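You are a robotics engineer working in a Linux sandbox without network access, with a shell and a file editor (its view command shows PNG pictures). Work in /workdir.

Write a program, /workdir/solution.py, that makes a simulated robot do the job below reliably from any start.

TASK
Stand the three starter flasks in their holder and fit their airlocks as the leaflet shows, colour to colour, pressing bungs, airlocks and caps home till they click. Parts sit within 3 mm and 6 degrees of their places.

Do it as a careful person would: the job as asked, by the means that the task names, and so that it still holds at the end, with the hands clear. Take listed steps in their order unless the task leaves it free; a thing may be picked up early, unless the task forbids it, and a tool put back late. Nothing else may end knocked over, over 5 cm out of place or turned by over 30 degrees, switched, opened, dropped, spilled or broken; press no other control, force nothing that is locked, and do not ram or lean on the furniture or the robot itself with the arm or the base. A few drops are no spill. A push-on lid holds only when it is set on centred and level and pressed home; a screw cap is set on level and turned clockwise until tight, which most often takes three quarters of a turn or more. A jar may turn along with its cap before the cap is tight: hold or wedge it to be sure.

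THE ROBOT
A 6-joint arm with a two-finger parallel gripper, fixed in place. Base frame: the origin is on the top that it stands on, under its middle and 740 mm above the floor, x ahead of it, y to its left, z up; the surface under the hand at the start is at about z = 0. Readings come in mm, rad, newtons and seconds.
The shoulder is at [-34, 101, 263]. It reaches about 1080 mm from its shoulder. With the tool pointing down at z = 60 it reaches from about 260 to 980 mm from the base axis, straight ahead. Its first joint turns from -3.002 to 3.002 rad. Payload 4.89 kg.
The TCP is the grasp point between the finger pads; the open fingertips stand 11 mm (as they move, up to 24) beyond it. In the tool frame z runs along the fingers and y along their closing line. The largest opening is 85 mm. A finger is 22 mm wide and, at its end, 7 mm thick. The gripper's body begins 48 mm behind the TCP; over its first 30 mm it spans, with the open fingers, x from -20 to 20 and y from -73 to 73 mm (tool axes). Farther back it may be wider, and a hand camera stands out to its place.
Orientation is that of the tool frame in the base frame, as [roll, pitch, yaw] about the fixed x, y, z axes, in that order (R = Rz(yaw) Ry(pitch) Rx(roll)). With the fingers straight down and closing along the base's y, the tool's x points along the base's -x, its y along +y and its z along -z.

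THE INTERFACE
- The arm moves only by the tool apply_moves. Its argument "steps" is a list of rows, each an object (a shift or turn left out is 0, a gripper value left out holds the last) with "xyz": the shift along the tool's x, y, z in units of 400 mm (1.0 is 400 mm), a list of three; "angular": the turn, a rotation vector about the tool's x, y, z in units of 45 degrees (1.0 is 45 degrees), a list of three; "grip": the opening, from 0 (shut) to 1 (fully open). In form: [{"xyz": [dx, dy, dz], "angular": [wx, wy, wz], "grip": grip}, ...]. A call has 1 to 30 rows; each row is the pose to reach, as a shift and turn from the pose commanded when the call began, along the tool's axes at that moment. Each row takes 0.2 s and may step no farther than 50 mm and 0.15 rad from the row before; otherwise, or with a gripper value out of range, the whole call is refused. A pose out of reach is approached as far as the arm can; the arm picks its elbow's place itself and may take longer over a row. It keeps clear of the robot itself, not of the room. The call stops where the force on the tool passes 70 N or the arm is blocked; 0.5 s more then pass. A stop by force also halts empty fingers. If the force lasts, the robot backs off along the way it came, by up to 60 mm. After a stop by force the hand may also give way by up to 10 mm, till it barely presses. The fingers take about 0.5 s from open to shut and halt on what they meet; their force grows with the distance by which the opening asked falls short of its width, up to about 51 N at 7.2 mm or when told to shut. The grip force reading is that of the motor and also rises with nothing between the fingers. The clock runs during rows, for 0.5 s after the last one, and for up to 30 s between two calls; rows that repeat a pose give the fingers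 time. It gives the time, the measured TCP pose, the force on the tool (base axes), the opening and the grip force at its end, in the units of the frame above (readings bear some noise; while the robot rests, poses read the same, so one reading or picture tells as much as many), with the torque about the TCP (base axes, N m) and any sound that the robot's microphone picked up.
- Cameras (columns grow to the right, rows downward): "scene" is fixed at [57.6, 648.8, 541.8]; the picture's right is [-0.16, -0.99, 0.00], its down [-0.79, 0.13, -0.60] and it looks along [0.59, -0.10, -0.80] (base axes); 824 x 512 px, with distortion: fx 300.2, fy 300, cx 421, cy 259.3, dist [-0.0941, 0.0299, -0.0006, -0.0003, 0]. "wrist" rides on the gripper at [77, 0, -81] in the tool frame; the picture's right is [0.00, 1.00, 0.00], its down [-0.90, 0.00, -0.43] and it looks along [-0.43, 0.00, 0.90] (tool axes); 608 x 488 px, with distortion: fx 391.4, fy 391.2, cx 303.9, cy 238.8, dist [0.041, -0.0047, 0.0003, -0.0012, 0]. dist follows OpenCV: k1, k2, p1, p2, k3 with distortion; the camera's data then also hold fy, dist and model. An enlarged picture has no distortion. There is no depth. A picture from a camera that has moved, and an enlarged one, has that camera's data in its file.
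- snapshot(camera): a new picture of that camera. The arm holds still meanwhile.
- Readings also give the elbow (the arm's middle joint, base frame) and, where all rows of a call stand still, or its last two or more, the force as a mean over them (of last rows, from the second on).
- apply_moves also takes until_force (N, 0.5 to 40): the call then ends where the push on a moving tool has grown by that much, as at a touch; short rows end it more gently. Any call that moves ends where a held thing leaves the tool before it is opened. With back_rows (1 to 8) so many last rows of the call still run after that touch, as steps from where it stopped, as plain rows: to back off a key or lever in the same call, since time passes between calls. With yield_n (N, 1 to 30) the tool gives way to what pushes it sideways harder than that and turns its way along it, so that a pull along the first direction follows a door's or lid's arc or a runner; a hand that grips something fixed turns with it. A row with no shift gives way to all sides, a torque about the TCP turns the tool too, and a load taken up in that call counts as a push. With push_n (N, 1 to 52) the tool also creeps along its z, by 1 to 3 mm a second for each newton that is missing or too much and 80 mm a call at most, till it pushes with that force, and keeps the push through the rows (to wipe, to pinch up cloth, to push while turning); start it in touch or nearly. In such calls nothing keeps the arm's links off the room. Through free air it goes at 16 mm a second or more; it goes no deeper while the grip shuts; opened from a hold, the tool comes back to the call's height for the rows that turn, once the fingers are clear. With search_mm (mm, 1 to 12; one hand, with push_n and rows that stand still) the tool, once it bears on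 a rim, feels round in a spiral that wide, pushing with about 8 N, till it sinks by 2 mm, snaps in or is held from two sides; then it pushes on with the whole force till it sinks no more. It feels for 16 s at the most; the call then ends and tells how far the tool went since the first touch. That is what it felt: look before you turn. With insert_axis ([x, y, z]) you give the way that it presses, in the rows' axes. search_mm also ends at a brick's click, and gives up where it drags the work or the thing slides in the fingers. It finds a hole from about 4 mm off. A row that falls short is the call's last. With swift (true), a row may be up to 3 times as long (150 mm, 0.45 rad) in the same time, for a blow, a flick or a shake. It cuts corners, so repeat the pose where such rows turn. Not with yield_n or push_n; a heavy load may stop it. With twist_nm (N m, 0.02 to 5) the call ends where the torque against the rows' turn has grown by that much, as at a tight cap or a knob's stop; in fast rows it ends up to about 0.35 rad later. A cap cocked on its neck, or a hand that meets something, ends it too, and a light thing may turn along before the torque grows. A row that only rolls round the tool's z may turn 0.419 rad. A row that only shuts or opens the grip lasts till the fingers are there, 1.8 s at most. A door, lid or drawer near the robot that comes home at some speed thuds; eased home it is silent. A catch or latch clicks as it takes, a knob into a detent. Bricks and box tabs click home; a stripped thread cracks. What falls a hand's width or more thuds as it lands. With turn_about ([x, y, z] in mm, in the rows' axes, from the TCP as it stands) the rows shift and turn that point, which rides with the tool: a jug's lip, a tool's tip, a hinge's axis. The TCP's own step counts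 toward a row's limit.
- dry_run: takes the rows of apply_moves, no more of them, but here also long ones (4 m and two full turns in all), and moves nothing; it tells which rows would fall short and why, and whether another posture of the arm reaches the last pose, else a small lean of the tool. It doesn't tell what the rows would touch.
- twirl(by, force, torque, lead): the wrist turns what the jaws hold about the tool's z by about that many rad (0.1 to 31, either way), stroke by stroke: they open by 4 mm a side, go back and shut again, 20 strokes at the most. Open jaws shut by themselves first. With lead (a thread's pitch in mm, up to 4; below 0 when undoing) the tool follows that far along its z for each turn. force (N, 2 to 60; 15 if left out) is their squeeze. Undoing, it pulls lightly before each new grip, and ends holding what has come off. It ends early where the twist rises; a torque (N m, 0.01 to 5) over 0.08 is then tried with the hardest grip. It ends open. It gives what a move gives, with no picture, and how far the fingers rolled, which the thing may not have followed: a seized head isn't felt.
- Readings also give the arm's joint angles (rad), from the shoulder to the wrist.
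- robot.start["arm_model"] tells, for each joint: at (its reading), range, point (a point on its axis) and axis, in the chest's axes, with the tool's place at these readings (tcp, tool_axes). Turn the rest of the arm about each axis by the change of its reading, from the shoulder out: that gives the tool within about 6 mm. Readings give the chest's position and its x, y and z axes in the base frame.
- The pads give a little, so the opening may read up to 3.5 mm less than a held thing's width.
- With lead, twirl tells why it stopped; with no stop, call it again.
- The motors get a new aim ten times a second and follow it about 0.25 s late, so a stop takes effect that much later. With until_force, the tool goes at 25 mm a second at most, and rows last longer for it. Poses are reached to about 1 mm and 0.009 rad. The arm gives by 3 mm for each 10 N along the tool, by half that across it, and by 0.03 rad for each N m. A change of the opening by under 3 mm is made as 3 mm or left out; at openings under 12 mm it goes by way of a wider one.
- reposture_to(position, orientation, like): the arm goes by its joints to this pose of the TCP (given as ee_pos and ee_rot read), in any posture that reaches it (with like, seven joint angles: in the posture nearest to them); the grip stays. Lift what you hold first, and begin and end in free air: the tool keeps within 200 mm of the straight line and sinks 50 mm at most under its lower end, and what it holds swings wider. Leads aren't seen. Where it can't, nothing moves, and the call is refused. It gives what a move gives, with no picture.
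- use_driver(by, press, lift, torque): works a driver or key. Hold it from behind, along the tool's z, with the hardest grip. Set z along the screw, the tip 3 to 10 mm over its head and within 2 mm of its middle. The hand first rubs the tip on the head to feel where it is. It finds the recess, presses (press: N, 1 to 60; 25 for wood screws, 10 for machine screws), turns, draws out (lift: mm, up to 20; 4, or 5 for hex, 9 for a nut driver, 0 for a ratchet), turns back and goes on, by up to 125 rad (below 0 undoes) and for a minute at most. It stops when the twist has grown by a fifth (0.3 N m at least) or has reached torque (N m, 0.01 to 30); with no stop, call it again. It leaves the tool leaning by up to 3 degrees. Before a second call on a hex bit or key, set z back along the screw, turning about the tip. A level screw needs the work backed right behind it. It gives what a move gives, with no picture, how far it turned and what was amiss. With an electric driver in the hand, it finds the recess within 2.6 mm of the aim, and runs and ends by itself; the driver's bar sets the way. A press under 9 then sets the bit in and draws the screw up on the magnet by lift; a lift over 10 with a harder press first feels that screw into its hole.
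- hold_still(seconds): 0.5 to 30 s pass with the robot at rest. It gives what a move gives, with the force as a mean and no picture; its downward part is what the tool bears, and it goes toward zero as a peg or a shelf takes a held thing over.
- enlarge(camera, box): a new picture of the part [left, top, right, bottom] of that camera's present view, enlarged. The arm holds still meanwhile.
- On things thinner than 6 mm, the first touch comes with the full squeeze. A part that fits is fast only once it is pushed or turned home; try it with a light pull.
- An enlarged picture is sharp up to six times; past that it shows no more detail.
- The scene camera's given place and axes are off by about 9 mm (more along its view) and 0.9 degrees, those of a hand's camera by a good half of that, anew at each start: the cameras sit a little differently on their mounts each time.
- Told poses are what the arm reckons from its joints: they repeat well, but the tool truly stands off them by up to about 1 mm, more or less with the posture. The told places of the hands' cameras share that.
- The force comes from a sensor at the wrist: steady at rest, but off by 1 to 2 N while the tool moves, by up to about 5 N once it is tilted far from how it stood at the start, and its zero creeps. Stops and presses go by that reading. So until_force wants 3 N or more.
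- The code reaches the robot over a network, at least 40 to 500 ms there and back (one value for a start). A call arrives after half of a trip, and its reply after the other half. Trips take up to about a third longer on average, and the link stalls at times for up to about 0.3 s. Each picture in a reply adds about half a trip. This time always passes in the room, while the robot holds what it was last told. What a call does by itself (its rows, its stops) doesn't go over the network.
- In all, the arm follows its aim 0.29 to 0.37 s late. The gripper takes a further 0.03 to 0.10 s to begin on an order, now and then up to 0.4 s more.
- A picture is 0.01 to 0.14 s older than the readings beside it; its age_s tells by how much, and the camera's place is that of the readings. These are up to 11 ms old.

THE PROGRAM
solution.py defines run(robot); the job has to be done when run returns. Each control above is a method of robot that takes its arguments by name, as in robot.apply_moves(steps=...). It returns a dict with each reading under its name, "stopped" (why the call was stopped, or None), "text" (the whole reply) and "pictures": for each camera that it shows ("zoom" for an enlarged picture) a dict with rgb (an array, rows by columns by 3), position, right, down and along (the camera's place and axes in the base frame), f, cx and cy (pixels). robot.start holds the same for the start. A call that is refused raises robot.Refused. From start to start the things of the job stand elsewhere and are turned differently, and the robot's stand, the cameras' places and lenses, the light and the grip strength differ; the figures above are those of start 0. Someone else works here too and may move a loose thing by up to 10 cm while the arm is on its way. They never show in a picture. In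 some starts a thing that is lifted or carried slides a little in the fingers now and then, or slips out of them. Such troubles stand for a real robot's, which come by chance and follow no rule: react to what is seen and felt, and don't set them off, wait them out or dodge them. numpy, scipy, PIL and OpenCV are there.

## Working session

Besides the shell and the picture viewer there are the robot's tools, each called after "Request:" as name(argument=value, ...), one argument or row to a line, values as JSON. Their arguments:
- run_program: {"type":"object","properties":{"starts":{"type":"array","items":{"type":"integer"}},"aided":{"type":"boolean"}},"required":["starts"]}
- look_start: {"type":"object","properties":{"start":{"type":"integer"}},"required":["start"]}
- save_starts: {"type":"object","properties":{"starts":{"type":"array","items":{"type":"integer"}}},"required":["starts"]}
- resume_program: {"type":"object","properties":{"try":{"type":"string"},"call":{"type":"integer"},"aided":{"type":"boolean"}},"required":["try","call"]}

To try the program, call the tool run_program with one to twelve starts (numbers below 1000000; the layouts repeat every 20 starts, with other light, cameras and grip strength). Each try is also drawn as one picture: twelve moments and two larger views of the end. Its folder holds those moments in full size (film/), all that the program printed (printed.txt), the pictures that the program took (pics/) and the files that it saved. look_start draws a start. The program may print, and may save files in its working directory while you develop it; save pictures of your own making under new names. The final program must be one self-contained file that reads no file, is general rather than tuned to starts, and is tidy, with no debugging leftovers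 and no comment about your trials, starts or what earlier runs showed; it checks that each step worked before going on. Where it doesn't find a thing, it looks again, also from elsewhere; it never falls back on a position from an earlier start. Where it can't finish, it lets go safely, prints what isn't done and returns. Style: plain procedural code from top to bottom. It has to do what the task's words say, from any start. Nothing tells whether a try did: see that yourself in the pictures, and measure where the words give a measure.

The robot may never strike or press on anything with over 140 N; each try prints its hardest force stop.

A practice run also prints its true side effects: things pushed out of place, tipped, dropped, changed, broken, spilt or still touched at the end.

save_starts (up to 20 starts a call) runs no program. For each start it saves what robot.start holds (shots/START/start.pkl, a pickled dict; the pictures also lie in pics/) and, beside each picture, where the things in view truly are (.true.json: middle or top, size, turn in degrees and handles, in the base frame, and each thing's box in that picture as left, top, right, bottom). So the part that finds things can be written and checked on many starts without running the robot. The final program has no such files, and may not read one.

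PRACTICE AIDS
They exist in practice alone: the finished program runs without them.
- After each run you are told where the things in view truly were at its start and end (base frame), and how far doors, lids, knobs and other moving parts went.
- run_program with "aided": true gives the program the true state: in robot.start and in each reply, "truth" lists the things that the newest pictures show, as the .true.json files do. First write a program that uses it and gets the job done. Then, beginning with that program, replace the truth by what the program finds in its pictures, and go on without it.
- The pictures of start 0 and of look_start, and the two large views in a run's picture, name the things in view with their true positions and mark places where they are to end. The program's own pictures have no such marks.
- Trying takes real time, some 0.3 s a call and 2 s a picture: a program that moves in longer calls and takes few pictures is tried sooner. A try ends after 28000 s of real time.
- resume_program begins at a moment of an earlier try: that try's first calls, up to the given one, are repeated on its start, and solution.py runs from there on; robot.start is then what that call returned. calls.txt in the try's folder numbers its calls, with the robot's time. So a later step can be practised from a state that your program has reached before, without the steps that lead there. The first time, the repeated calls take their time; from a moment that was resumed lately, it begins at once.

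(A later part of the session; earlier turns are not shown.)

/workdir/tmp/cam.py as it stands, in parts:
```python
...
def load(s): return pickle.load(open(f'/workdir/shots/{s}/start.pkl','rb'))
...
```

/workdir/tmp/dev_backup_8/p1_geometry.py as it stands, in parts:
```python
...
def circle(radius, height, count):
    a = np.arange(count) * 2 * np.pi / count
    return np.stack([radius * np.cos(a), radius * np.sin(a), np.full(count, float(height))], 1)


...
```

```bash
cd /workdir && ls -tr tmp dev | tr '\n' ' ' | fold -w 220; echo; ls runs | sed 's/_start.*//' | uniq -c | awk '{printf "%s:%s ",$2,$1}'; echo; grep -h "^END yellow" runs/08[6-9]*/full.txt | head -50
```

```text
dev: e1.py e2.py base0.py e3.py survey0.py x_shapes.py x_survey.py x_exp.py p3_vision.py p4_plan.py p1_geometry.py dev.py p2_motion.py p5_job.py  tmp: mont.py m0.png m1.png m2.png m3.png m4.png tr.py cam.py col.py cmp.py
 seg.py w.py ba.py cal8.npy prof.py room.py holders.pkl rect.py plate.py t1.py t2.py t3.py t4.py t5.py ed.py t6.py t7.py t8.py t9.py t10.py shape.py t11.py t12.py t13.py t20.py t21.py b1.py bench.pkl b2.py b3.py b4.py b6
.py b5.py b7.py t22.py t23.py t24.py t25.py t30.py t31.py t32.py x_h33.py lib.py t33.py t34.py t35.py t36.py t37.py t38.py t39.py t40.py x_probe.py x_press.py x_press2.py x_scan.py t14.py t41.py x_flasks.py t42.py x_scan
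2.py x_tuck.py x_nudge.py x_yellow.py t50.py t51.py t52.py t53.py t54.py t55.py t56.py t57.py t58.py t59.py t60.py t61.py t62.py x_text.py t63.py t64.py t65.py t65.pkl t66.py t67.py t67.pkl lay.txt t70.py t26.py o2.txt x
_rock.py x_stress.py t72.py t80.py t81.py t82.py ends.pkl e90.py t83.py t84.py e91.py t71.py w2.txt w1.txt t85.py t86.py be0.pkl be1.pkl t87.py b.png e_fix.py t88.py t26.out t89.py t90.py t91.py t92.py t93.py t94.py fail
_1_1.pkl fail_0_1.pkl fail_1_2.pkl fail_1_3.pkl fail_1_4.pkl fail_0_2.pkl o1.txt o0.txt t95.py t96.py t97.py dev_backup_1 dev_backup_2 dev_backup_3 dev_backup_4 dev_backup_5 dev_backup_6 t98.py t99.py t100.py x_drop.py x
_oor.py x_ramp.py dev_backup_7 reg.txt t101.py t102.py e103.py x_surv.py t103.py e104.py t104.py e105.py t105.py dev_backup_8 t106.py bells.pkl t107.py final_090.py a.png 
002:1 003:1 004:1 007:1 008:1 009:1 010:1 011:1 012:1 013:1 014:1 015:1 016:1 017:1 018:1 019:1 020:3 021:1 022:1 023:1 024:1 025:1 026:1 027:1 028:1 029:1 030:4 031:1 032:1 033:1 034:3 035:3 036:1 037:1 038:1 039:6 040:1 041:1 042:1 043:12 044:1 045:1 046:1 047:1 048:1 051:12 052:1 053:1 054:1 055:1 056:1 057:1 058:1 059:1 060:8 061:12 062:12 063:10 064:1 066:12 067:1 068:12 069:1 070:12 071:12 072:1 073:12 074:12 075:1 076:1 077:1 078:1 079:1 080:1 081:1 082:1 083:1 084:1 085:1 086:12 087:12 088:12 089:12 090:12 091:12 
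END yellow tilt 5 [4.0, 153.0] centre in holder [ 3.9  1.4 79. ] est [ 3.4  0.7 78.6]
END yellow tilt 4 [4.0, 153.0] centre in holder [ 4.   1.5 78. ] est [ 3.2  0.8 78.4]
END yellow tilt 5 [4.0, 153.0] centre in holder [ 4.5  1.2 79. ] est [ 3.8  0.3 78.8]
END yellow tilt 4 [4.0, 153.0] centre in holder [ 4.3  1.6 78. ] est [ 3.7  1.5 78.6]
END yellow tilt 4 [4.0, 153.0] centre in holder [ 3.8  1.9 78. ] est [ 4.3  1.1 78.4]
END yellow tilt 5 [5.0, 152.0] centre in holder [ 3.7  2.1 78. ] est [ 3.1  2.  78. ]
END yellow tilt 4 [5.0, 152.0] centre in holder [ 4.4 -1.7 78. ] est [ 2.7  2.4 78.4]
END yellow tilt 5 [4.0, 153.0] centre in holder [ 3.6  0.6 79. ] est [ 4.2  0.9 79.2]
END yellow tilt 4 [5.0, 152.0] centre in holder [ 4.1  2.  78. ] est [ 3.1  1.1 78.5]
END yellow tilt 4 [5.0, 153.0] centre in holder [ 4.1  1.7 79. ] est [ 2.8  0.9 78.1]
END yellow tilt 4 [4.0, 153.0] centre in holder [ 3.6  1.5 78. ] est [ 3.2  1.9 78.3]
END yellow tilt 4 [5.0, 152.0] centre in holder [ 3.4  2.6 78. ] est [ 3.4  1.8 78.8]
END yellow tilt 4 [5.0, 152.0] centre in holder [ 3.7  2.1 78. ] est [ 3.2  1.5 77.7]
END yellow tilt 5 [5.0, 152.0] centre in holder [ 3.8  2.3 79. ] est [ 3.7  1.3 78.2]
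END yellow tilt 5 [4.0, 153.0] centre in holder [ 3.1  0.4 79. ] est [ 4.2 -0.2 78.7]
END yellow tilt 4 [4.0, 153.0] centre in holder [ 3.5  2.3 78. ] est [ 3.2  1.1 78.9]
END yellow tilt 5 [4.0, 152.0] centre in holder [ 2.6  1.1 78. ] est [ 2.7  1.5 78.2]
END yellow tilt 4 [5.0, 152.0] centre in holder [ 2.6  1.5 78. ] est [ 2.9  1.6 78.3]
END yellow tilt 4 [4.0, 153.0] centre in holder [ 3.7  2.2 78. ] est [ 4.5  0.4 78.2]
END yellow tilt 4 [4.0, 152.0] centre in holder [ 4.   1.1 78. ] est [ 3.6  0.5 78.5]
END yellow tilt 4 [4.0, 153.0] centre in holder [ 3.7  1.7 78. ] est [ 3.   2.2 78.7]
END yellow tilt 4 [5.0, 152.0] centre in holder [ 3.3  2.3 78. ] est [ 3.3  1.8 78.3]
END yellow tilt 5 [4.0, 153.0] centre in holder [ 3.1  1.6 79. ] est [ 2.5  0.7 78.9]
END yellow tilt 4 [4.0, 153.0] centre in holder [ 4.1  1.1 78. ] est [ 4.1  0.9 77.7]
END yellow tilt 4 [5.0, 152.0] centre in holder [ 4.2  1.7 78. ] est [ 2.6  1.5 78. ]
END yellow tilt 5 [5.0, 152.0] centre in holder [ 3.8  3.  78. ] est [ 4.1  0.7 77. ]
END yellow tilt 5 [4.0, 153.0] centre in holder [ 3.   0.7 78. ] est [ 4.1  1.  78.8]
END yellow tilt 4 [5.0, 152.0] centre in holder [ 2.9  3.6 78. ] est [ 3.8  1.6 77.2]
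END yellow tilt 4 [5.0, 152.0] centre in holder [ 1.8  1.8 78. ] est [ 3.4  1.8 78.5]
END yellow tilt 5 [5.0, 152.0] centre in holder [ 3.4  2.1 79. ] est [ 5.1  0.1 78.3]
END yellow tilt 4 [5.0, 152.0] centre in holder [ 4.1  1.9 78. ] est [ 3.9  1.1 78.5]
END yellow tilt 5 [4.0, 153.0] centre in holder [ 3.4  1.3 79. ] est [ 4.3  0.4 78.5]
END yellow tilt 4 [5.0, 152.0] centre in holder [ 3.8  2.5 78. ] est [ 4.4 -0.  78.1]
END yellow tilt 4 [5.0, 152.0] centre in holder [ 1.3  2.9 78. ] est [ 2.7  1.4 76.9]
END yellow tilt 4 [5.0, 152.0] centre in holder [ 3.4  0.6 78. ] est [ 4.4  1.1 78.4]
END yellow tilt 4 [4.0, 153.0] centre in holder [ 3.8  1.4 78. ] est [ 3.6  0.1 79.1]
```

```bash
cd /workdir && for f in x_probe x_press x_press2 x_scan x_scan2 x_tuck x_nudge x_rock; do echo "#### $f"; cat tmp/$f.py; done; grep -l "def experiment" runs/*/solution.py | tr '\n' ' '
```

```text
#### x_probe

def experiment():
    np.set_printoptions(precision=2)
    part = min([p for p in S.parts if p['kind'] == 'bell'], key=lambda p: abs(np.linalg.norm(p['o'][:2]) - 750))
    HOLDS['bell'] = [(18, 0, (0,), 0)]
    H = S.holder
    pick_up(part, [dict(part, o=to_world(H, (0, 0, 30)))])
    out = []
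    for colour in ('yellow', 'red', 'blue'):
        c = to_world(H, (pocket_x(colour), 0, 0))
        goal = dict(part, o=c + 30 * UP, R=np.eye(3), state='loose')
        carry(part, goal)
        S.way_out = None
        for z, n in ((8.5, 32), (18.5, 16)) if colour == 'yellow' else ((8.5, 32),):
            bring(dict(goal, o=c + z * UP), 10, 0)
            for a in np.arange(n) * 2 * np.pi / n:
                d = H['R'] @ level(a)
                R = S.aim_R
                slide(S.aim_p + c + z * UP + 25 * d - part['o'])
                rest = S.force
                slide(S.aim_p + 12 * d, step=1.5, until_force=3)
                p = to_local(H, part['o']) - (pocket_x(colour), 0, 0)
                F = (S.force - rest) @ H['R']
                out.append((colour, z, a, *p, *F))
                say(1, colour, z, round(np.degrees(a)), p, 'r %.2f' % (np.hypot(*p[:2]) + 11), F)
        slide(S.aim_p + c + 10 * UP - part['o'])
        slide(S.aim_p + 60 * UP)
    pickle.dump(out, open('probe.pkl', 'wb'))
#### x_press

def measure(part, tag, rest):
    pics = [take_picture()]
    adjust(pics, [freedom([part], part['o'], np.eye(3), (1.5, 1.5, 1), (0.03, 0.03, 0))], (6, 3, 2, 2))
    t = true_of(part)
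    H = S.holder
    say(0, tag, 'F', ((S.force - rest) @ H['R']).round(), 'tcp', to_local(H, S.p), 'axis', np.degrees(axis_of(part) @ H['R'])[:2], 'mid', to_local(H, middle_of(part)), 'true', to_local(H, np.array(t['centre'])).round(1), t['tilt'], t['foot_top_z'], t['yaw'], S.reply.get('heard') or '', (S.reply['stopped'] or '')[:30])

def experiment():
    np.set_printoptions(precision=2)
    part = part_named('flask', 'yellow')
    H = S.holder
    narrow = H['R'] @ level(0.77)
    seat = dict(part, R=np.eye(3), o=on_axis(part, 140) - 140 * UP)
    push = grasps_for(part, [(140, 0, (0,), 0)])[0]
    spins = np.arange(48) * np.pi / 24
    p, R = hand_pose(seat, push, spins)
    cost = crowding(p, R, 28, None, [part], 2) + 300 * (1 - abs(R[:, :, 1] @ narrow))
    i = np.argmin(cost); p, R = p[i], R[i]
    S.opening = 28.0
    travel(p + 30 * UP, R)
    rest = S.force
    measure(part, 'free', rest)
    steer(p - 8 * UP, R, until_force=5)
    for f in (10, 20, 30, 40, 50, 56, 62, 64):
        push_with(f, UP, rest)
        measure(part, f, rest)
    for side in (6, 12, 18):
        v = 62 * UP + side * narrow
        for k in range(2):
            push_with(np.linalg.norm(v), unit(v), rest)
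        measure(part, f'side {side}', rest)
    for k in range(2):
        note(S.robot.hold_still(seconds=10))
        measure(part, 'wait', rest)
    for f in (40, 20, 5):
        push_with(f, UP, rest)
        measure(part, f, rest)
    slide(S.p + 20 * UP)
    measure(part, 'free', rest)
#### x_press2

def measure(part, tag, rest):
    pics = [take_picture()]
    adjust(pics, [freedom(column('yellow'), part['o'], np.eye(3), (1.5, 1.5, 1), (0.03, 0.03, 0))], (6, 3, 2, 2))
    t = true_of(part)
    H = S.holder
    say(0, tag, 'F', ((S.force - rest) @ H['R']).round(), 'tcp', to_local(H, S.p), 'axis', np.degrees(axis_of(part) @ H['R'])[:2], 'mid', to_local(H, middle_of(part)), 'true', to_local(H, np.array(t['centre'])).round(1), t['tilt'], t['foot_top_z'], t['yaw'], S.reply.get('heard') or '', (S.reply['stopped'] or '')[:30])

def experiment():
    np.set_printoptions(precision=2)
    part = part_named('flask', 'yellow')
    H = S.holder
    narrow = H['R'] @ level(0.77)
    bung = part_named('bung', 'yellow')
    seat = dict(bung, R=np.eye(3), o=on_axis(bung, 32) - 32 * UP - 8 * narrow)
    push = grasps_for(bung, [(32, 0, (0,), 0)])[0]
    spins = np.arange(48) * np.pi / 24
    p, R = hand_pose(seat, push, spins)
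    cost = crowding(p + 3 * UP, R, 0, None, [part, bung], 2) + 300 * (1 - abs(R[:, :, 1] @ narrow))
    i = np.argmin(cost); p, R = p[i], R[i]
    S.opening = 0.0
    travel(p + 30 * UP, R)
    rest = S.force
    measure(part, 'free', rest)
    steer(p - 8 * UP, R, until_force=5)
    for f in (10, 20, 30, 40, 50, 56, 62, 64):
        push_with(f, UP, rest)
        measure(part, f, rest)
    for side in (5, 10, 14):
        v = 62 * UP + side * narrow
        for k in range(2):
            push_with(np.linalg.norm(v), unit(v), rest)
        measure(part, f'side {side}', rest)
    for k in range(2):
        note(S.robot.hold_still(seconds=10))
        measure(part, 'wait', rest)
    for f in (40, 20, 5):
        push_with(f, UP, rest)
        measure(part, f, rest)
    slide(S.p + 20 * UP)
    measure(part, 'free', rest)
#### x_scan

def experiment():
    np.set_printoptions(precision=2)
    part = part_named('flask', 'yellow')
    H = S.holder
    HOLDS['flask'] = [(113, 14, (0,), 0)]
    pick_up(part, [seat_of(part)])
    out = []
    for sign in (1, -1):
        POCKET_FIT['yellow'] = ((-0.8 * sign, -0.7 * sign, 2.7), (-0.052 * sign, 0.054 * sign, 0))
        seat, place = carry(part, seat_of(part))
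        bring(seat, 21)
        rest = S.force
        for k in range(17):
            bring(seat, 20, -6, until_force=5)
            push_with(10, axis_of(seat), rest); push_with(18, axis_of(seat), rest)
            h1 = height_over(seat)
            push_with(1, axis_of(seat), rest)
            set_opening(45)
            pics = [take_picture()]
            S.held = None
            adjust(pics, [freedom([part], on_axis(part, 70), np.eye(3), (1.5, 1.5, 0.5), (0.02, 0.02, 0))], (6, 3, 2, 2))
            t = true_of(part)
            a = np.degrees(axis_of(part) @ H['R'])[:2]
            say(0, sign, k, 'yaw %.1f' % ((t['yaw'] - 90) % 22.5), 'h %.2f' % h1, 'axis', a, '%.2f' % np.hypot(*a), 'mid', to_local(H, middle_of(part)), 'true', to_local(H, np.array(t['centre'])).round(1), t['tilt'], t['foot_top_z'])
            part['o'][2] = 6 + 36 * angle_between(axis_of(part), UP)
            set_opening(0)
            S.held = part
            S.grasp.update(o=(part["o"] - S.p) @ S.R, R=S.R.T @ part["R"])
            slide(S.aim_p + 21 * axis_of(seat))
            T = turn(np.radians(1.5 * sign) * axis_of(part))
            slide(part['o'] + T @ (S.aim_p - part['o']), T @ S.aim_R)
            look_at_load(part, seat)
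            bring(seat, 21)
#### x_scan2

def experiment():
    np.set_printoptions(precision=2)
    part = part_named('flask', 'yellow')
    H = S.holder
    pick_up(part, [seat_of(part)])
    n = np.array([0.707, 0.707, 0])
    for tilt, shift, depth, mode in ((4.3, 1.0, 4, 'free'), (2.5, 2.5, 2, 'free'), (0, 0, 0, 'free'), (2.5, 2.5, 2, 'touch'), (2.5, 1.0, 2, 'free'), (3.2, 4, 3, 'free'), (0, 0, 0, 'touch')):
        POCKET_FIT['yellow'] = (-shift * n + 2.6 * UP, np.radians(tilt) * np.cross(UP, n))
        seat, place = carry(part, seat_of(part))
        bring(seat, 21)
        bring(seat, 14)
        rest = S.force
        axis, pivot, p, R = axis_of(seat), S.held['o'], S.aim_p, S.aim_R
        yaw0 = true_of(part)['yaw']; R0 = S.R
        take_picture(); yaw0 = true_of(part)['yaw']
        row = []
        for spin in np.radians(np.arange(-11, 12, 2.0)):
            twist = turn(spin * axis)
            turned, lifted = pivot + twist @ (p - pivot), S.aim_p + (p - S.aim_p) @ axis * axis
            poses = [(lifted, S.aim_R)] * 2 + straight(lifted, S.aim_R, turned, twist @ R, 20)
            if mode == 'free':
                send(poses + [(turned + (h - 14) * axis, twist @ R) for h in (14, 7, 2, -depth, -depth)])
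            else:
                send(poses)
                slide(turned - 20 * axis, until_force=4)
            o = to_local(H, part['o'])
            row.append(((yaw0 + np.degrees(spin) - 90) % 22.5, height_over(seat), (S.force - rest) @ axis, o @ n, np.degrees(axis_of(part) @ H['R'] @ n)))
        slide(S.aim_p + 25 * axis)
        take_picture()
        row = np.array(row)
        c = np.linalg.lstsq(np.c_[np.ones(12), np.cos(16 * np.radians(row[:, 0])), np.sin(16 * np.radians(row[:, 0]))], row[:, 1], rcond=None)
        say(0, tilt, shift, depth, mode, 'slip', true_of(part)['yaw'] - yaw0 - 11, 'amp %.2f best %.1f rms %.2f' % (np.hypot(*c[0][1:]), np.degrees(np.arctan2(-c[0][2], -c[0][1])) / 16 % 22.5, np.sqrt(c[1][0] / 9)))
        for r in row.T: say(0, '   ', r.round(1))
#### x_tuck

def experiment():
    np.set_printoptions(precision=2)
    part = part_named('flask', 'yellow')
    H = S.holder
    HOLDS['flask'] = [(35, 105, 14, (0,), 0)]
    pick_up(part, [seat_of(part)])
    n = H['R'] @ np.array([0.707, 0.707, 0])
    POCKET_FIT['yellow'] = ((-1.1, -1.1, 2.7), (-0.055, 0.055, 0))
    seat, place = carry(part, seat_of(part))
    def spin_by(a):
        T = turn(a * axis_of(part))
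        slide(part['o'] + T @ (S.aim_p - part['o']), T @ S.aim_R)
    cur = np.arctan2(np.cross(S.R[:, 1], n) @ UP, S.R[:, 1] @ n)
    cur = (cur + np.pi / 2) % np.pi - np.pi / 2
    spin_by(cur)
    take_picture()
    spin_by(np.radians((13.5 - (true_of(part)['yaw'] - 90) + 11.25) % 22.5 - 11.25 - 3))
    look_at_load(part, seat)
    centre = to_world(H, (0, 0, 6))
    for k in range(4):
        bring(seat, 21)
        rest, T0 = S.force, np.array(S.reply['torque'])
        bring(seat, 3)
        off_p, off_R = S.aim_p - S.p, S.R.T @ S.aim_R
        def go(base, top, z, tag):
            axis = unit(135 * UP + (top - base) * n)
            R = align(axis_of(part), axis) @ S.R
            slide(centre + base * n + z * UP - R @ S.grasp['o'] + off_p, R @ off_R)
            take_picture(); t = true_of(part)
            F, T = S.force - rest, np.array(S.reply['torque']) - T0
            say(0, k, tag, (base, top, z), 'bottom %.2f %.2f' % ((part['o'] - centre) @ n, (part['o'] - centre)[2]), 'tilt %.2f' % np.degrees(axis_of(part) @ n), 'F %.1f %.1f' % (F @ n, F[2]), 'T %.2f' % (T @ np.cross(UP, n)), 'w', S.width, 'true', to_local(H, np.array(t['centre'])).round(1), t['tilt'], t['foot_top_z'], (t['yaw'] - 90) % 22.5)
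        go(2, 9, 4, 'a'); go(6, 9, 4, 'b'); go(6, 8, 0, 'c'); go(7, 6, -2, 'd'); go(8, 3, -4, 'e'); go(8, 0, -5, 'f'); go(0, 6, 2, 'g')
        slide(S.aim_p + 30 * UP)
        spin_by(np.radians(2))
        look_at_load(part, seat)
#### x_nudge

def experiment():
    np.set_printoptions(precision=2)
    part = part_named('flask', 'yellow')
    H = S.holder
    n = H['R'] @ np.array([0.707, 0.707, 0])
    def measure(tag, rest):
        take_picture(); t = true_of(part)
        F = S.force - rest
        say(0, tag, 'F %.1f %.1f' % (F @ n, F[2]), 'tip %.2f %.2f' % ((S.p + 23.7 * S.R[:, 2] - H['o']) @ n, (S.p + 23.7 * S.R[:, 2])[2]), 'true', to_local(H, np.array(t['centre'])).round(1), t['tilt'], t['foot_top_z'], (t['yaw'] - 90) % 22.5, S.reply.get('heard') or '', (S.reply['stopped'] or '')[:30])
    dip = np.radians(42)
    z = np.cos(dip) * n - np.sin(dip) * UP
    best = None
    for sign in (1, -1):
        x = sign * np.cross(UP, n)
        for R in (np.stack([x, np.cross(z, x), z], 1), np.stack([np.cross(x, z), x, z], 1)):
            tip = H['o'] - 40 * n + 36 * UP
            p = tip - 23.7 * z
            c = crowding(np.array([p - 15 * z, p - 70 * z]), np.array([R, R]), 0, None, [part], -5).sum() + (30 if abs(R[:, 1] @ x) > 0.5 else 0)
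            say(0, sign, c)
            if best is None or c < best[0]: best = c, p, R
    _, p, R = best
    S.opening = 0.0
    travel(p - 70 * z, R)
    steer(p - 20 * z, R)
    rest = S.force
    measure('free', rest)
    slide(S.aim_p + 40 * z, until_force=4)
    for angle in (30, 42):
        d = -np.cos(np.radians(angle)) * n + np.sin(np.radians(angle)) * UP
        for f in (8, 16, 24, 32, 40, 48, 55):
            push_with(f, d, rest)
            measure((angle, f), rest)
        push_with(20, d, rest); push_with(4, d, rest)
    slide(S.p - 40 * z)
    measure('free', rest)
#### x_rock

def push_with(v, rest):
    return slide(S.aim_p + S.R @ (GIVE * ((S.force - rest - v) @ S.R)))

def measure(part, tag, rest):
    pics = [take_picture()]
    adjust(pics, [freedom(column('yellow'), part['o'], np.eye(3), (1.5, 1.5, 1), (0.03, 0.03, 0))], (6, 3, 2, 2))
    t = true_of(part)
    H = S.holder
    say(0, tag, 'F', ((S.force - rest) @ H['R']).round(), 'tcp', to_local(H, S.p), 'axis', np.degrees(axis_of(part) @ H['R'])[:2], 'true', to_local(H, np.array(t['centre'])).round(1), t['tilt'], t['foot_top_z'], t['yaw'], S.reply.get('heard') or '', (S.reply['stopped'] or '')[:30])

def experiment():
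    np.set_printoptions(precision=2)
    part = part_named('flask', 'yellow')
    H = S.holder
    narrow = H['R'] @ level(0.77)
    side = np.cross(UP, narrow)
    bung = part_named('bung', 'yellow')
    seat = dict(bung, R=np.eye(3), o=on_axis(bung, 32) - 32 * UP - 8 * narrow)
    push = grasps_for(bung, [(38, 32, 0, (0,), 0)])[0]
    spins = np.arange(48) * np.pi / 24
    p, R = hand_pose(seat, push, spins)
    p = p + (23.7 - fingertip(38)) * UP
    cost = crowding(p + 3 * UP, R, 0, None, [part, bung], 2) + 300 * (1 - abs(R[:, :, 1] @ narrow))
    i = np.argmin(cost); p, R = p[i], R[i]
    S.opening = 0.0
    travel(p + 30 * UP, R)
    rest = S.force
    measure(part, 'free', rest)
    steer(p - 8 * UP, R, until_force=5)
    for f in (15, 30, 45, 55, 58):
        push_with(f * UP, rest)
    measure(part, 58, rest)
    for bias in (8, 14):
        for k in range(2):
            push_with(58 * UP + bias * narrow, rest)
        measure(part, f'bias {bias}', rest)
        for amp in (3, 5, 8):
            c = S.aim_p.copy()
            send([(c + amp * s * side, S.aim_R) for s in [1, 1, -1, -1] * 7 + [0, 0]])
            measure(part, f'rock {amp}', rest)
            for k in range(2):
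                push_with(58 * UP + bias * narrow, rest)
            measure(part, f'  after', rest)
        for amp in (3, 5):
            c = S.aim_p.copy()
            send([(c + amp * (np.cos(a) * side + np.sin(a) * narrow), S.aim_R) for a in np.arange(28) * np.pi / 3] + [(c, S.aim_R)] * 2)
            measure(part, f'circle {amp}', rest)
            for k in range(2):
                push_with(58 * UP + bias * narrow, rest)
            measure(part, f'  after', rest)
    for f in (40, 20, 5):
        push_with(f * UP, rest)
    slide(S.p + 20 * UP)
    measure(part, 'free', rest)
runs/032_start0/solution.py runs/040_start21/solution.py runs/041_start21/solution.py runs/042_start21/solution.py runs/052_start48/solution.py runs/053_start48/solution.py runs/054_start48/solution.py runs/055_start48/solution.py runs/056_start46/solution.py runs/057_start48/solution.py runs/058_start48/solution.py runs/059_start48/solution.py runs/064_start114/solution.py runs/067_start123/solution.py runs/075_start1027/solution.py runs/076_start1027/solution.py runs/077_start1027/solution.py runs/078_start1027/solution.py runs/079_start1027/solution.py runs/080_start1027/solution.py runs/081_start1027/solution.py runs/082_start1027/solution.py runs/083_start1027/solution.py runs/084_start1027/solution.py 
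```

```bash
cd /workdir && for d in runs/032_start0 runs/040_start21 runs/041_start21 runs/042_start21 runs/05[2-9]_* runs/064_* runs/067_*; do echo "## $d $(grep -A3 'def experiment' $d/solution.py | tail -2 | tr -s ' ' | tr '\n' ';' | cut -c1-120) $(wc -l < $d/printed.txt)"; done; find runs -name probe.pkl; python - <<'E'
import pickle,glob,numpy as np
import matplotlib
E
```

```text
## runs/032_start0  ('airlock', 'yellow', 47, 190, (5, 25, 40, 50, 50)), ('bell', None, 21, 180, (10, 40, 60, 72))):; part = part_named(kin 24
## runs/040_start21  POCKET_FIT['yellow'] = ((-0.5, -0.5, 0), (0, 0, 0)); pick_up(part, [seat_of(part)]); 13
## runs/041_start21  part = part_named('flask', 'yellow'); pick_up(part, [seat_of(part)]); 38
## runs/042_start21  part = part_named('flask', 'yellow'); pick_up(part, [seat_of(part)]); 14
## runs/052_start48  part = min([p for p in S.parts if p['kind'] == 'bell'], key=lambda p: abs(np.linalg.norm(p['o'][:2]) - 750)); HOLDS['be 0
## runs/053_start48  part = part_named('flask', 'yellow'); H = S.holder; 18
## runs/054_start48  part = part_named('flask', 'yellow'); H = S.holder; 18
## runs/055_start48  part = part_named('flask', 'yellow'); H = S.holder; 34
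## runs/056_start46  _np = next_part; def only(): ; 58
## runs/057_start48  part = part_named('flask', 'yellow'); H = S.holder; 42
## runs/058_start48  part = part_named('flask', 'yellow'); H = S.holder; 28
## runs/059_start48  part = part_named('flask', 'yellow'); H = S.holder; 20
## runs/064_start114  print('scene', S.robot.snapshot(camera='scene')['pictures']['scene']['position']); old = send; 58
## runs/067_start123  part = part_named('flask', 'yellow'); H = S.holder; 25
runs/017_start8/probe.pkl
runs/052_start48/probe.pklTraceback (most recent call last):
  File "<stdin>", line 2, in <module>
ModuleNotFoundError: No module named 'matplotlib'
```

```bash
cd /workdir && python - <<'E'
import pickle,numpy as np,cv2
out=pickle.load(open('runs/052_start48/probe.pkl','rb'))
im=np.full((560,1680,3),255,np.uint8)
for k,c in enumerate(('red','yellow','blue')):
    o=np.array([280+560*k,280])
    P=lambda x,y:(int(o[0]+5.2*x),int(o[1]-5.2*y))
    cv2.circle(im,P(0,0),int(42.5*5.2),(0,160,0),1); cv2.circle(im,P(0,0),int(44*5.2),(200,200,200),1)
    for z in (8.5,18.5):
        rows=[r for r in out if r[0]==c and r[1]==z]
        if not rows: continue
        print(c,z,' '.join(f"{np.degrees(r[2]):.0f}:{np.hypot(r[3],r[4])+11:.1f}" for r in rows))
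        for r in rows:
            x,y=r[3],r[4]; F=np.array(r[6:8]); n=-F/np.linalg.norm(F)
            col=(0,0,255) if z<10 else (255,0,0)
            cv2.circle(im,P(x,y),int(11*5.2),(235,235,235),1); cv2.circle(im,P(x,y),2,col,-1)
            cv2.circle(im,P(x+11*n[0],y+11*n[1]),3,col,-1)
cv2.imwrite('tmp/a.png',im)
E
cat runs/053_start48/printed.txt runs/054_start48/printed.txt runs/040_start21/printed.txt | cut -c1-190
```

```text
red 8.5 0:44.5 11:45.5 22:44.6 34:43.5 45:43.9 56:45.6 68:47.5 79:46.1 90:45.5 101:46.1 112:47.7 124:44.4 135:43.3 146:43.4 158:44.7 169:45.5 180:44.9 191:45.6 202:47.4 214:48.7 225:48.2 236:47.3 247:46.2 259:44.0 270:43.7 281:44.0 292:45.7 304:47.8 315:48.0 326:48.5 338:47.4 349:45.3
yellow 8.5 0:44.5 11:45.0 22:45.0 34:42.6 45:41.7 56:42.1 68:43.3 79:46.5 90:45.7 101:46.3 112:46.0 124:43.1 135:42.4 146:42.9 158:44.3 169:45.5 180:44.9 191:45.3 202:42.3 214:41.2 225:41.2 236:42.2 247:45.2 259:44.5 270:43.7 281:44.4 292:46.7 304:43.1 315:41.6 326:41.8 338:43.0 349:45.1
yellow 18.5 0:44.5 22:45.0 45:41.7 68:43.5 90:45.9 112:45.2 135:42.2 158:45.2 180:44.8 202:42.5 225:41.2 247:44.9 270:43.8 292:46.6 315:42.3 338:43.9
blue 8.5 0:44.4 11:44.8 22:47.0 34:44.8 45:43.6 56:43.8 68:45.9 79:46.5 90:46.0 101:46.7 112:45.9 124:43.7 135:43.4 146:44.0 158:47.0 169:45.0 180:44.6 191:45.2 202:42.9 214:42.0 225:42.2 236:43.9 247:47.0 259:44.7 270:44.1 281:44.6 292:43.4 304:42.0 315:41.5 326:42.9 338:45.5 349:45.2
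free F [0. 0. 0.] tcp [  6.18   8.09 201.14] axis [3.37 3.02] mid [ 2.79  3.47 79.17] true [ 2.5  3.5 78. ] 5 [5.0, 152.0] -53.0  
10 F [-2. -0.  9.] tcp [  7.01   6.66 172.59] axis [3.57 2.85] mid [ 2.97  3.23 79.37] true [ 3.5  3.5 78. ] 5 [5.0, 152.0] -53.0  
20 F [-2. -1. 16.] tcp [  7.2    6.14 172.54] axis [3.66 2.76] mid [ 3.14  3.04 79.65] true [ 3.5  2.5 78. ] 4 [5.0, 152.0] -53.0  
30 F [-6. -4. 29.] tcp [  6.66   3.73 171.6 ] axis [3.93 2.36] mid [ 3.58  2.49 79.58] true [ 3.5  2.5 78. ] 4 [5.0, 152.0] -53.0  
40 F [-8. -6. 37.] tcp [  5.18   2.36 171.06] axis [4.08 2.26] mid [ 3.73  2.6  79.33] true [ 3.5  2.5 78. ] 4 [5.0, 152.0] -53.0  
50 F [-11.  -7.  49.] tcp [  4.29   0.51 170.58] axis [4.31 2.09] mid [ 3.93  2.18 79.07] true [ 3.5  1.5 78. ] 4 [5.0, 152.0] -53.0  
56 F [-1. -1.  3.] tcp [  1.05   3.16 152.61] axis [3.23 2.65] mid [ 3.9   2.35 78.59] true [ 6.5  7.5 81. ] 10 [3.0, 158.0] -54.0  stopped in row 1: the held thi
62 F [-2.  2. 16.] tcp [  1.95   3.07 134.52] axis [2.9  3.97] mid [ 4.54  3.74 78.15] true [ 7.5  8.5 81. ] 11 [3.0, 159.0] -57.0  
64 F [-10.   1.  55.] tcp [  2.68   1.56 131.51] axis [6.77 5.44] mid [ 8.21  7.04 78.25] true [ 7.5  7.5 81. ] 11 [3.0, 159.0] -58.0  
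side 6 F [-2. -0. 59.] tcp [ -0.3   -0.04 131.25] axis [7.79 5.66] mid [ 6.19  6.38 79.16] true [ 5.5  6.5 81. ] 10 [3.0, 158.0] -58.0  
side 12 F [-3. -1. 60.] tcp [ -3.9   -3.97 130.26] axis [6.35 4.77] mid [ 3.91  4.52 79.56] true [ 3.5  4.5 80. ] 7 [4.0, 155.0] -58.0  
side 18 F [10.  9. 60.] tcp [ -6.4   -5.97 129.93] axis [5.01 4.2 ] mid [ 2.6   3.52 79.58] true [ 2.5  3.5 79. ] 6 [4.0, 154.0] -57.0  
wait F [ 9.  9. 60.] tcp [ -6.43  -6.03 129.94] axis [5.05 4.11] mid [ 2.7   3.46 79.31] true [ 2.5  3.5 79. ] 6 [4.0, 154.0] -57.0  
wait F [ 9.  9. 60.] tcp [ -6.46  -6.07 129.95] axis [4.99 4.1 ] mid [ 2.75  3.43 79.19] true [ 2.5  3.5 79. ] 6 [4.0, 154.0] -57.0  
40 F [ 7.  4. 44.] tcp [ -6.71  -5.89 130.1 ] axis [4.86 4.14] mid [ 2.68  3.69 79.34] true [ 2.5  3.5 79. ] 6 [4.0, 154.0] -57.0  
20 F [ 8. -0. 22.] tcp [ -7.55  -5.38 130.4 ] axis [4.58 4.47] mid [ 2.36  4.04 79.18] true [ 2.5  3.5 79. ] 6 [4.0, 154.0] -58.0  
5 F [ 4. -3.  8.] tcp [ -7.72  -5.35 130.68] axis [4.49 4.49] mid [ 2.32  4.03 79.3 ] true [ 2.5  3.5 79. ] 6 [4.0, 154.0] -58.0  
free F [-1.  0. -3.] tcp [ -8.49  -5.13 148.59] axis [3.78 3.83] mid [ 1.37  2.61 79.46] true [-4.5 -2.5 98. ] 14 [17.0, 178.0] -60.0  
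free F [0. 0. 0.] tcp [  2.58   1.39 212.28] axis [3.22 2.88] mid [ 3.51  2.61 79.14] true [ 3.5  2.5 78. ] 4 [5.0, 152.0] -53.0  
10 F [-1.  0.  8.] tcp [  3.13   0.06 184.87] axis [3.2  2.74] mid [ 3.72  2.56 78.79] true [ 3.5  2.5 78. ] 4 [5.0, 151.0] -53.0  
20 F [-1.  0. 19.] tcp [  2.99   0.11 184.84] axis [3.24 2.73] mid [ 3.69  2.55 78.6 ] true [ 3.5  2.5 78. ] 4 [5.0, 151.0] -53.0  
30 F [-3.  3. 28.] tcp [  3.22  -0.06 184.81] axis [3.32 2.65] mid [ 3.83  2.52 78.56] true [ 3.5  2.5 78. ] 4 [5.0, 152.0] -54.0  
40 F [-5.  2. 40.] tcp [  3.4   -0.27 184.76] axis [3.42 2.56] mid [ 3.83  2.38 78.53] true [ 3.5  2.5 78. ] 4 [5.0, 152.0] -54.0  
50 F [-1.  2. 48.] tcp [  3.5   -0.49 184.82] axis [3.45 2.52] mid [ 4.05  2.17 78.55] true [ 3.5  2.5 78. ] 4 [5.0, 152.0] -54.0  
56 F [-2.  2. 55.] tcp [  3.4   -0.51 184.73] axis [3.39 2.52] mid [ 3.98  2.17 78.58] true [ 3.5  2.5 78. ] 4 [5.0, 152.0] -54.0  
62 F [-3.  1. 62.] tcp [  3.42  -0.12 184.52] axis [3.42 2.55] mid [ 3.93  2.45 78.35] true [ 3.5  2.5 78. ] 4 [5.0, 152.0] -54.0  
64 F [-4.  1. 64.] tcp [  3.38  -0.16 184.52] axis [3.41 2.57] mid [ 3.91  2.37 78.36] true [ 3.5  2.5 78. ] 4 [5.0, 152.0] -54.0  
side 5 F [ 2.  4. 61.] tcp [  2.03   1.   184.69] axis [3.03 3.02] mid [ 3.36  2.92 78.47] true [ 3.5  2.5 78. ] 4 [5.0, 152.0] -54.0  
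side 10 F [ 4.  7. 62.] tcp [  1.92   0.84 184.7 ] axis [2.95 3.07] mid [ 3.37  2.77 78.54] true [ 3.5  2.5 78. ] 4 [5.0, 152.0] -54.0  
side 14 F [10. 11. 61.] tcp [  1.77   1.01 184.74] axis [3.01 3.08] mid [ 3.41  2.98 78.43] true [ 3.5  2.5 78. ] 4 [5.0, 152.0] -54.0  
wait F [ 9. 11. 62.] tcp [  1.61   1.24 184.74] axis [2.93 3.2 ] mid [ 3.37  3.05 78.41] true [ 3.5  2.5 78. ] 4 [5.0, 152.0] -54.0  
wait F [ 9. 12. 62.] tcp [  1.61   1.24 184.74] axis [2.88 3.19] mid [ 3.39  3.08 78.5 ] true [ 3.5  2.5 78. ] 4 [5.0, 152.0] -54.0  
40 F [ 7.  3. 41.] tcp [  0.92   1.9  184.66] axis [2.6  3.45] mid [ 2.93  3.25 78.51] true [ 2.5  3.5 78. ] 4 [5.0, 152.0] -54.0  
20 F [ 5. -0. 21.] tcp [  0.13   3.04 184.81] axis [2.33 3.82] mid [ 2.54  3.77 78.58] true [ 2.5  3.5 78. ] 5 [4.0, 153.0] -54.0  
5 F [ 3. -0.  8.] tcp [ -0.14   3.49 185.15] axis [2.12 4.06] mid [ 2.51  3.9  78.82] true [ 2.5  3.5 79. ] 5 [4.0, 153.0] -54.0  
free F [-0.  0. -0.] tcp [ -1.38   3.82 204.29] axis [2.92 3.16] mid [ 3.27  2.97 78.86] true [ 3.5  2.5 78. ] 4 [5.0, 152.0] -54.0  
touch F [-0.8 -0.5 -2.8] T [-0.1, 0.22, -0.0] base [ 0.1 -1.3 11.4] true [-0.1 -1.2 82. ] 1 [12.0, 153.0] stopped in row 3: the force on the tool changed by as much as was asked; the command
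twist 15 F [2.4 2.3 3.8] T [-0.01, -0.13, -0.46] base [ 1.3 -0.8  6.6] true [ 0.9  0.8 80. ] 3 [7.0, 153.0] 
twist 30 F [0.4 0.7 0.6] T [0.16, -0.08, -0.04] base [1.8 0.1 0.5] true [ 1.9  1.8 79. ] 5 [4.0, 153.0] stopped in row 11: the force on the tool passed its limit at 70 N (the readings are fr
twist 45 F [-1.7 -1.3 14.2] T [0.12, -0.16, -0.59] base [  1.2  -1.5 -10.6] true [ 1.9  1.8 79. ] 5 [4.0, 153.0] 
twist 58 F [ 8.9  1.8 42. ] T [0.15, -0.42, -0.91] base [  3.3   0.5 -16.3] true [ 2.9  1.8 78. ] 4 [4.0, 153.0] 
rock 0.02 F [ 4.8  7.4 39.7] T [0.2, -0.1, -0.98] base [  2.    2.2 -18.8] true [ 2.9  0.8 78. ] 4 [4.0, 153.0] 
rock -0.02 F [ 6.   6.  37.5] T [0.13, -0.41, -0.92] base [  4.9   2.2 -21. ] true [ 2.9  0.8 78. ] 4 [4.0, 153.0] 
rock 0.04 F [-1.6 -0.6  1. ] T [-0.02, -0.06, 0.05] base [  1.1  -2.7 -21. ] true [ 2.9  1.8 79. ] 5 [4.0, 154.0] stopped in row 3: the force on the tool passed its limit at 70 N (the readin
rock -0.04 F [ 6.3  1.9 34.1] T [0.23, -0.15, -0.95] base [  4.    0.6 -23.2] true [ 2.9  0.8 78. ] 4 [4.0, 153.0] 
rock 0.06 F [-7.  -1.2 33.2] T [-0.22, 0.21, -0.83] base [ -3.7  -5.  -22.2] true [ 2.9  0.8 79. ] 5 [4.0, 153.0] 
rock -0.06 F [ 7.6 10.  31.4] T [0.29, -0.03, -0.82] base [  5.6   3.9 -23.6] true [ 2.9  1.8 78. ] 5 [4.0, 153.0] 
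eased F [-6.4  1.7  5.7] T [0.19, 0.35, -0.2] base [  1.5  -3.2 -23.6] true [ 3.9  0.8 79. ] 5 [4.0, 153.0] 
free F [-0.8 -0.3 -1.1] T [0.0, -0.07, 0.0] base [  1.5  -3.2 -23.6] true [ 3.9  0.8 78. ] 4 [4.0, 153.0] 
```

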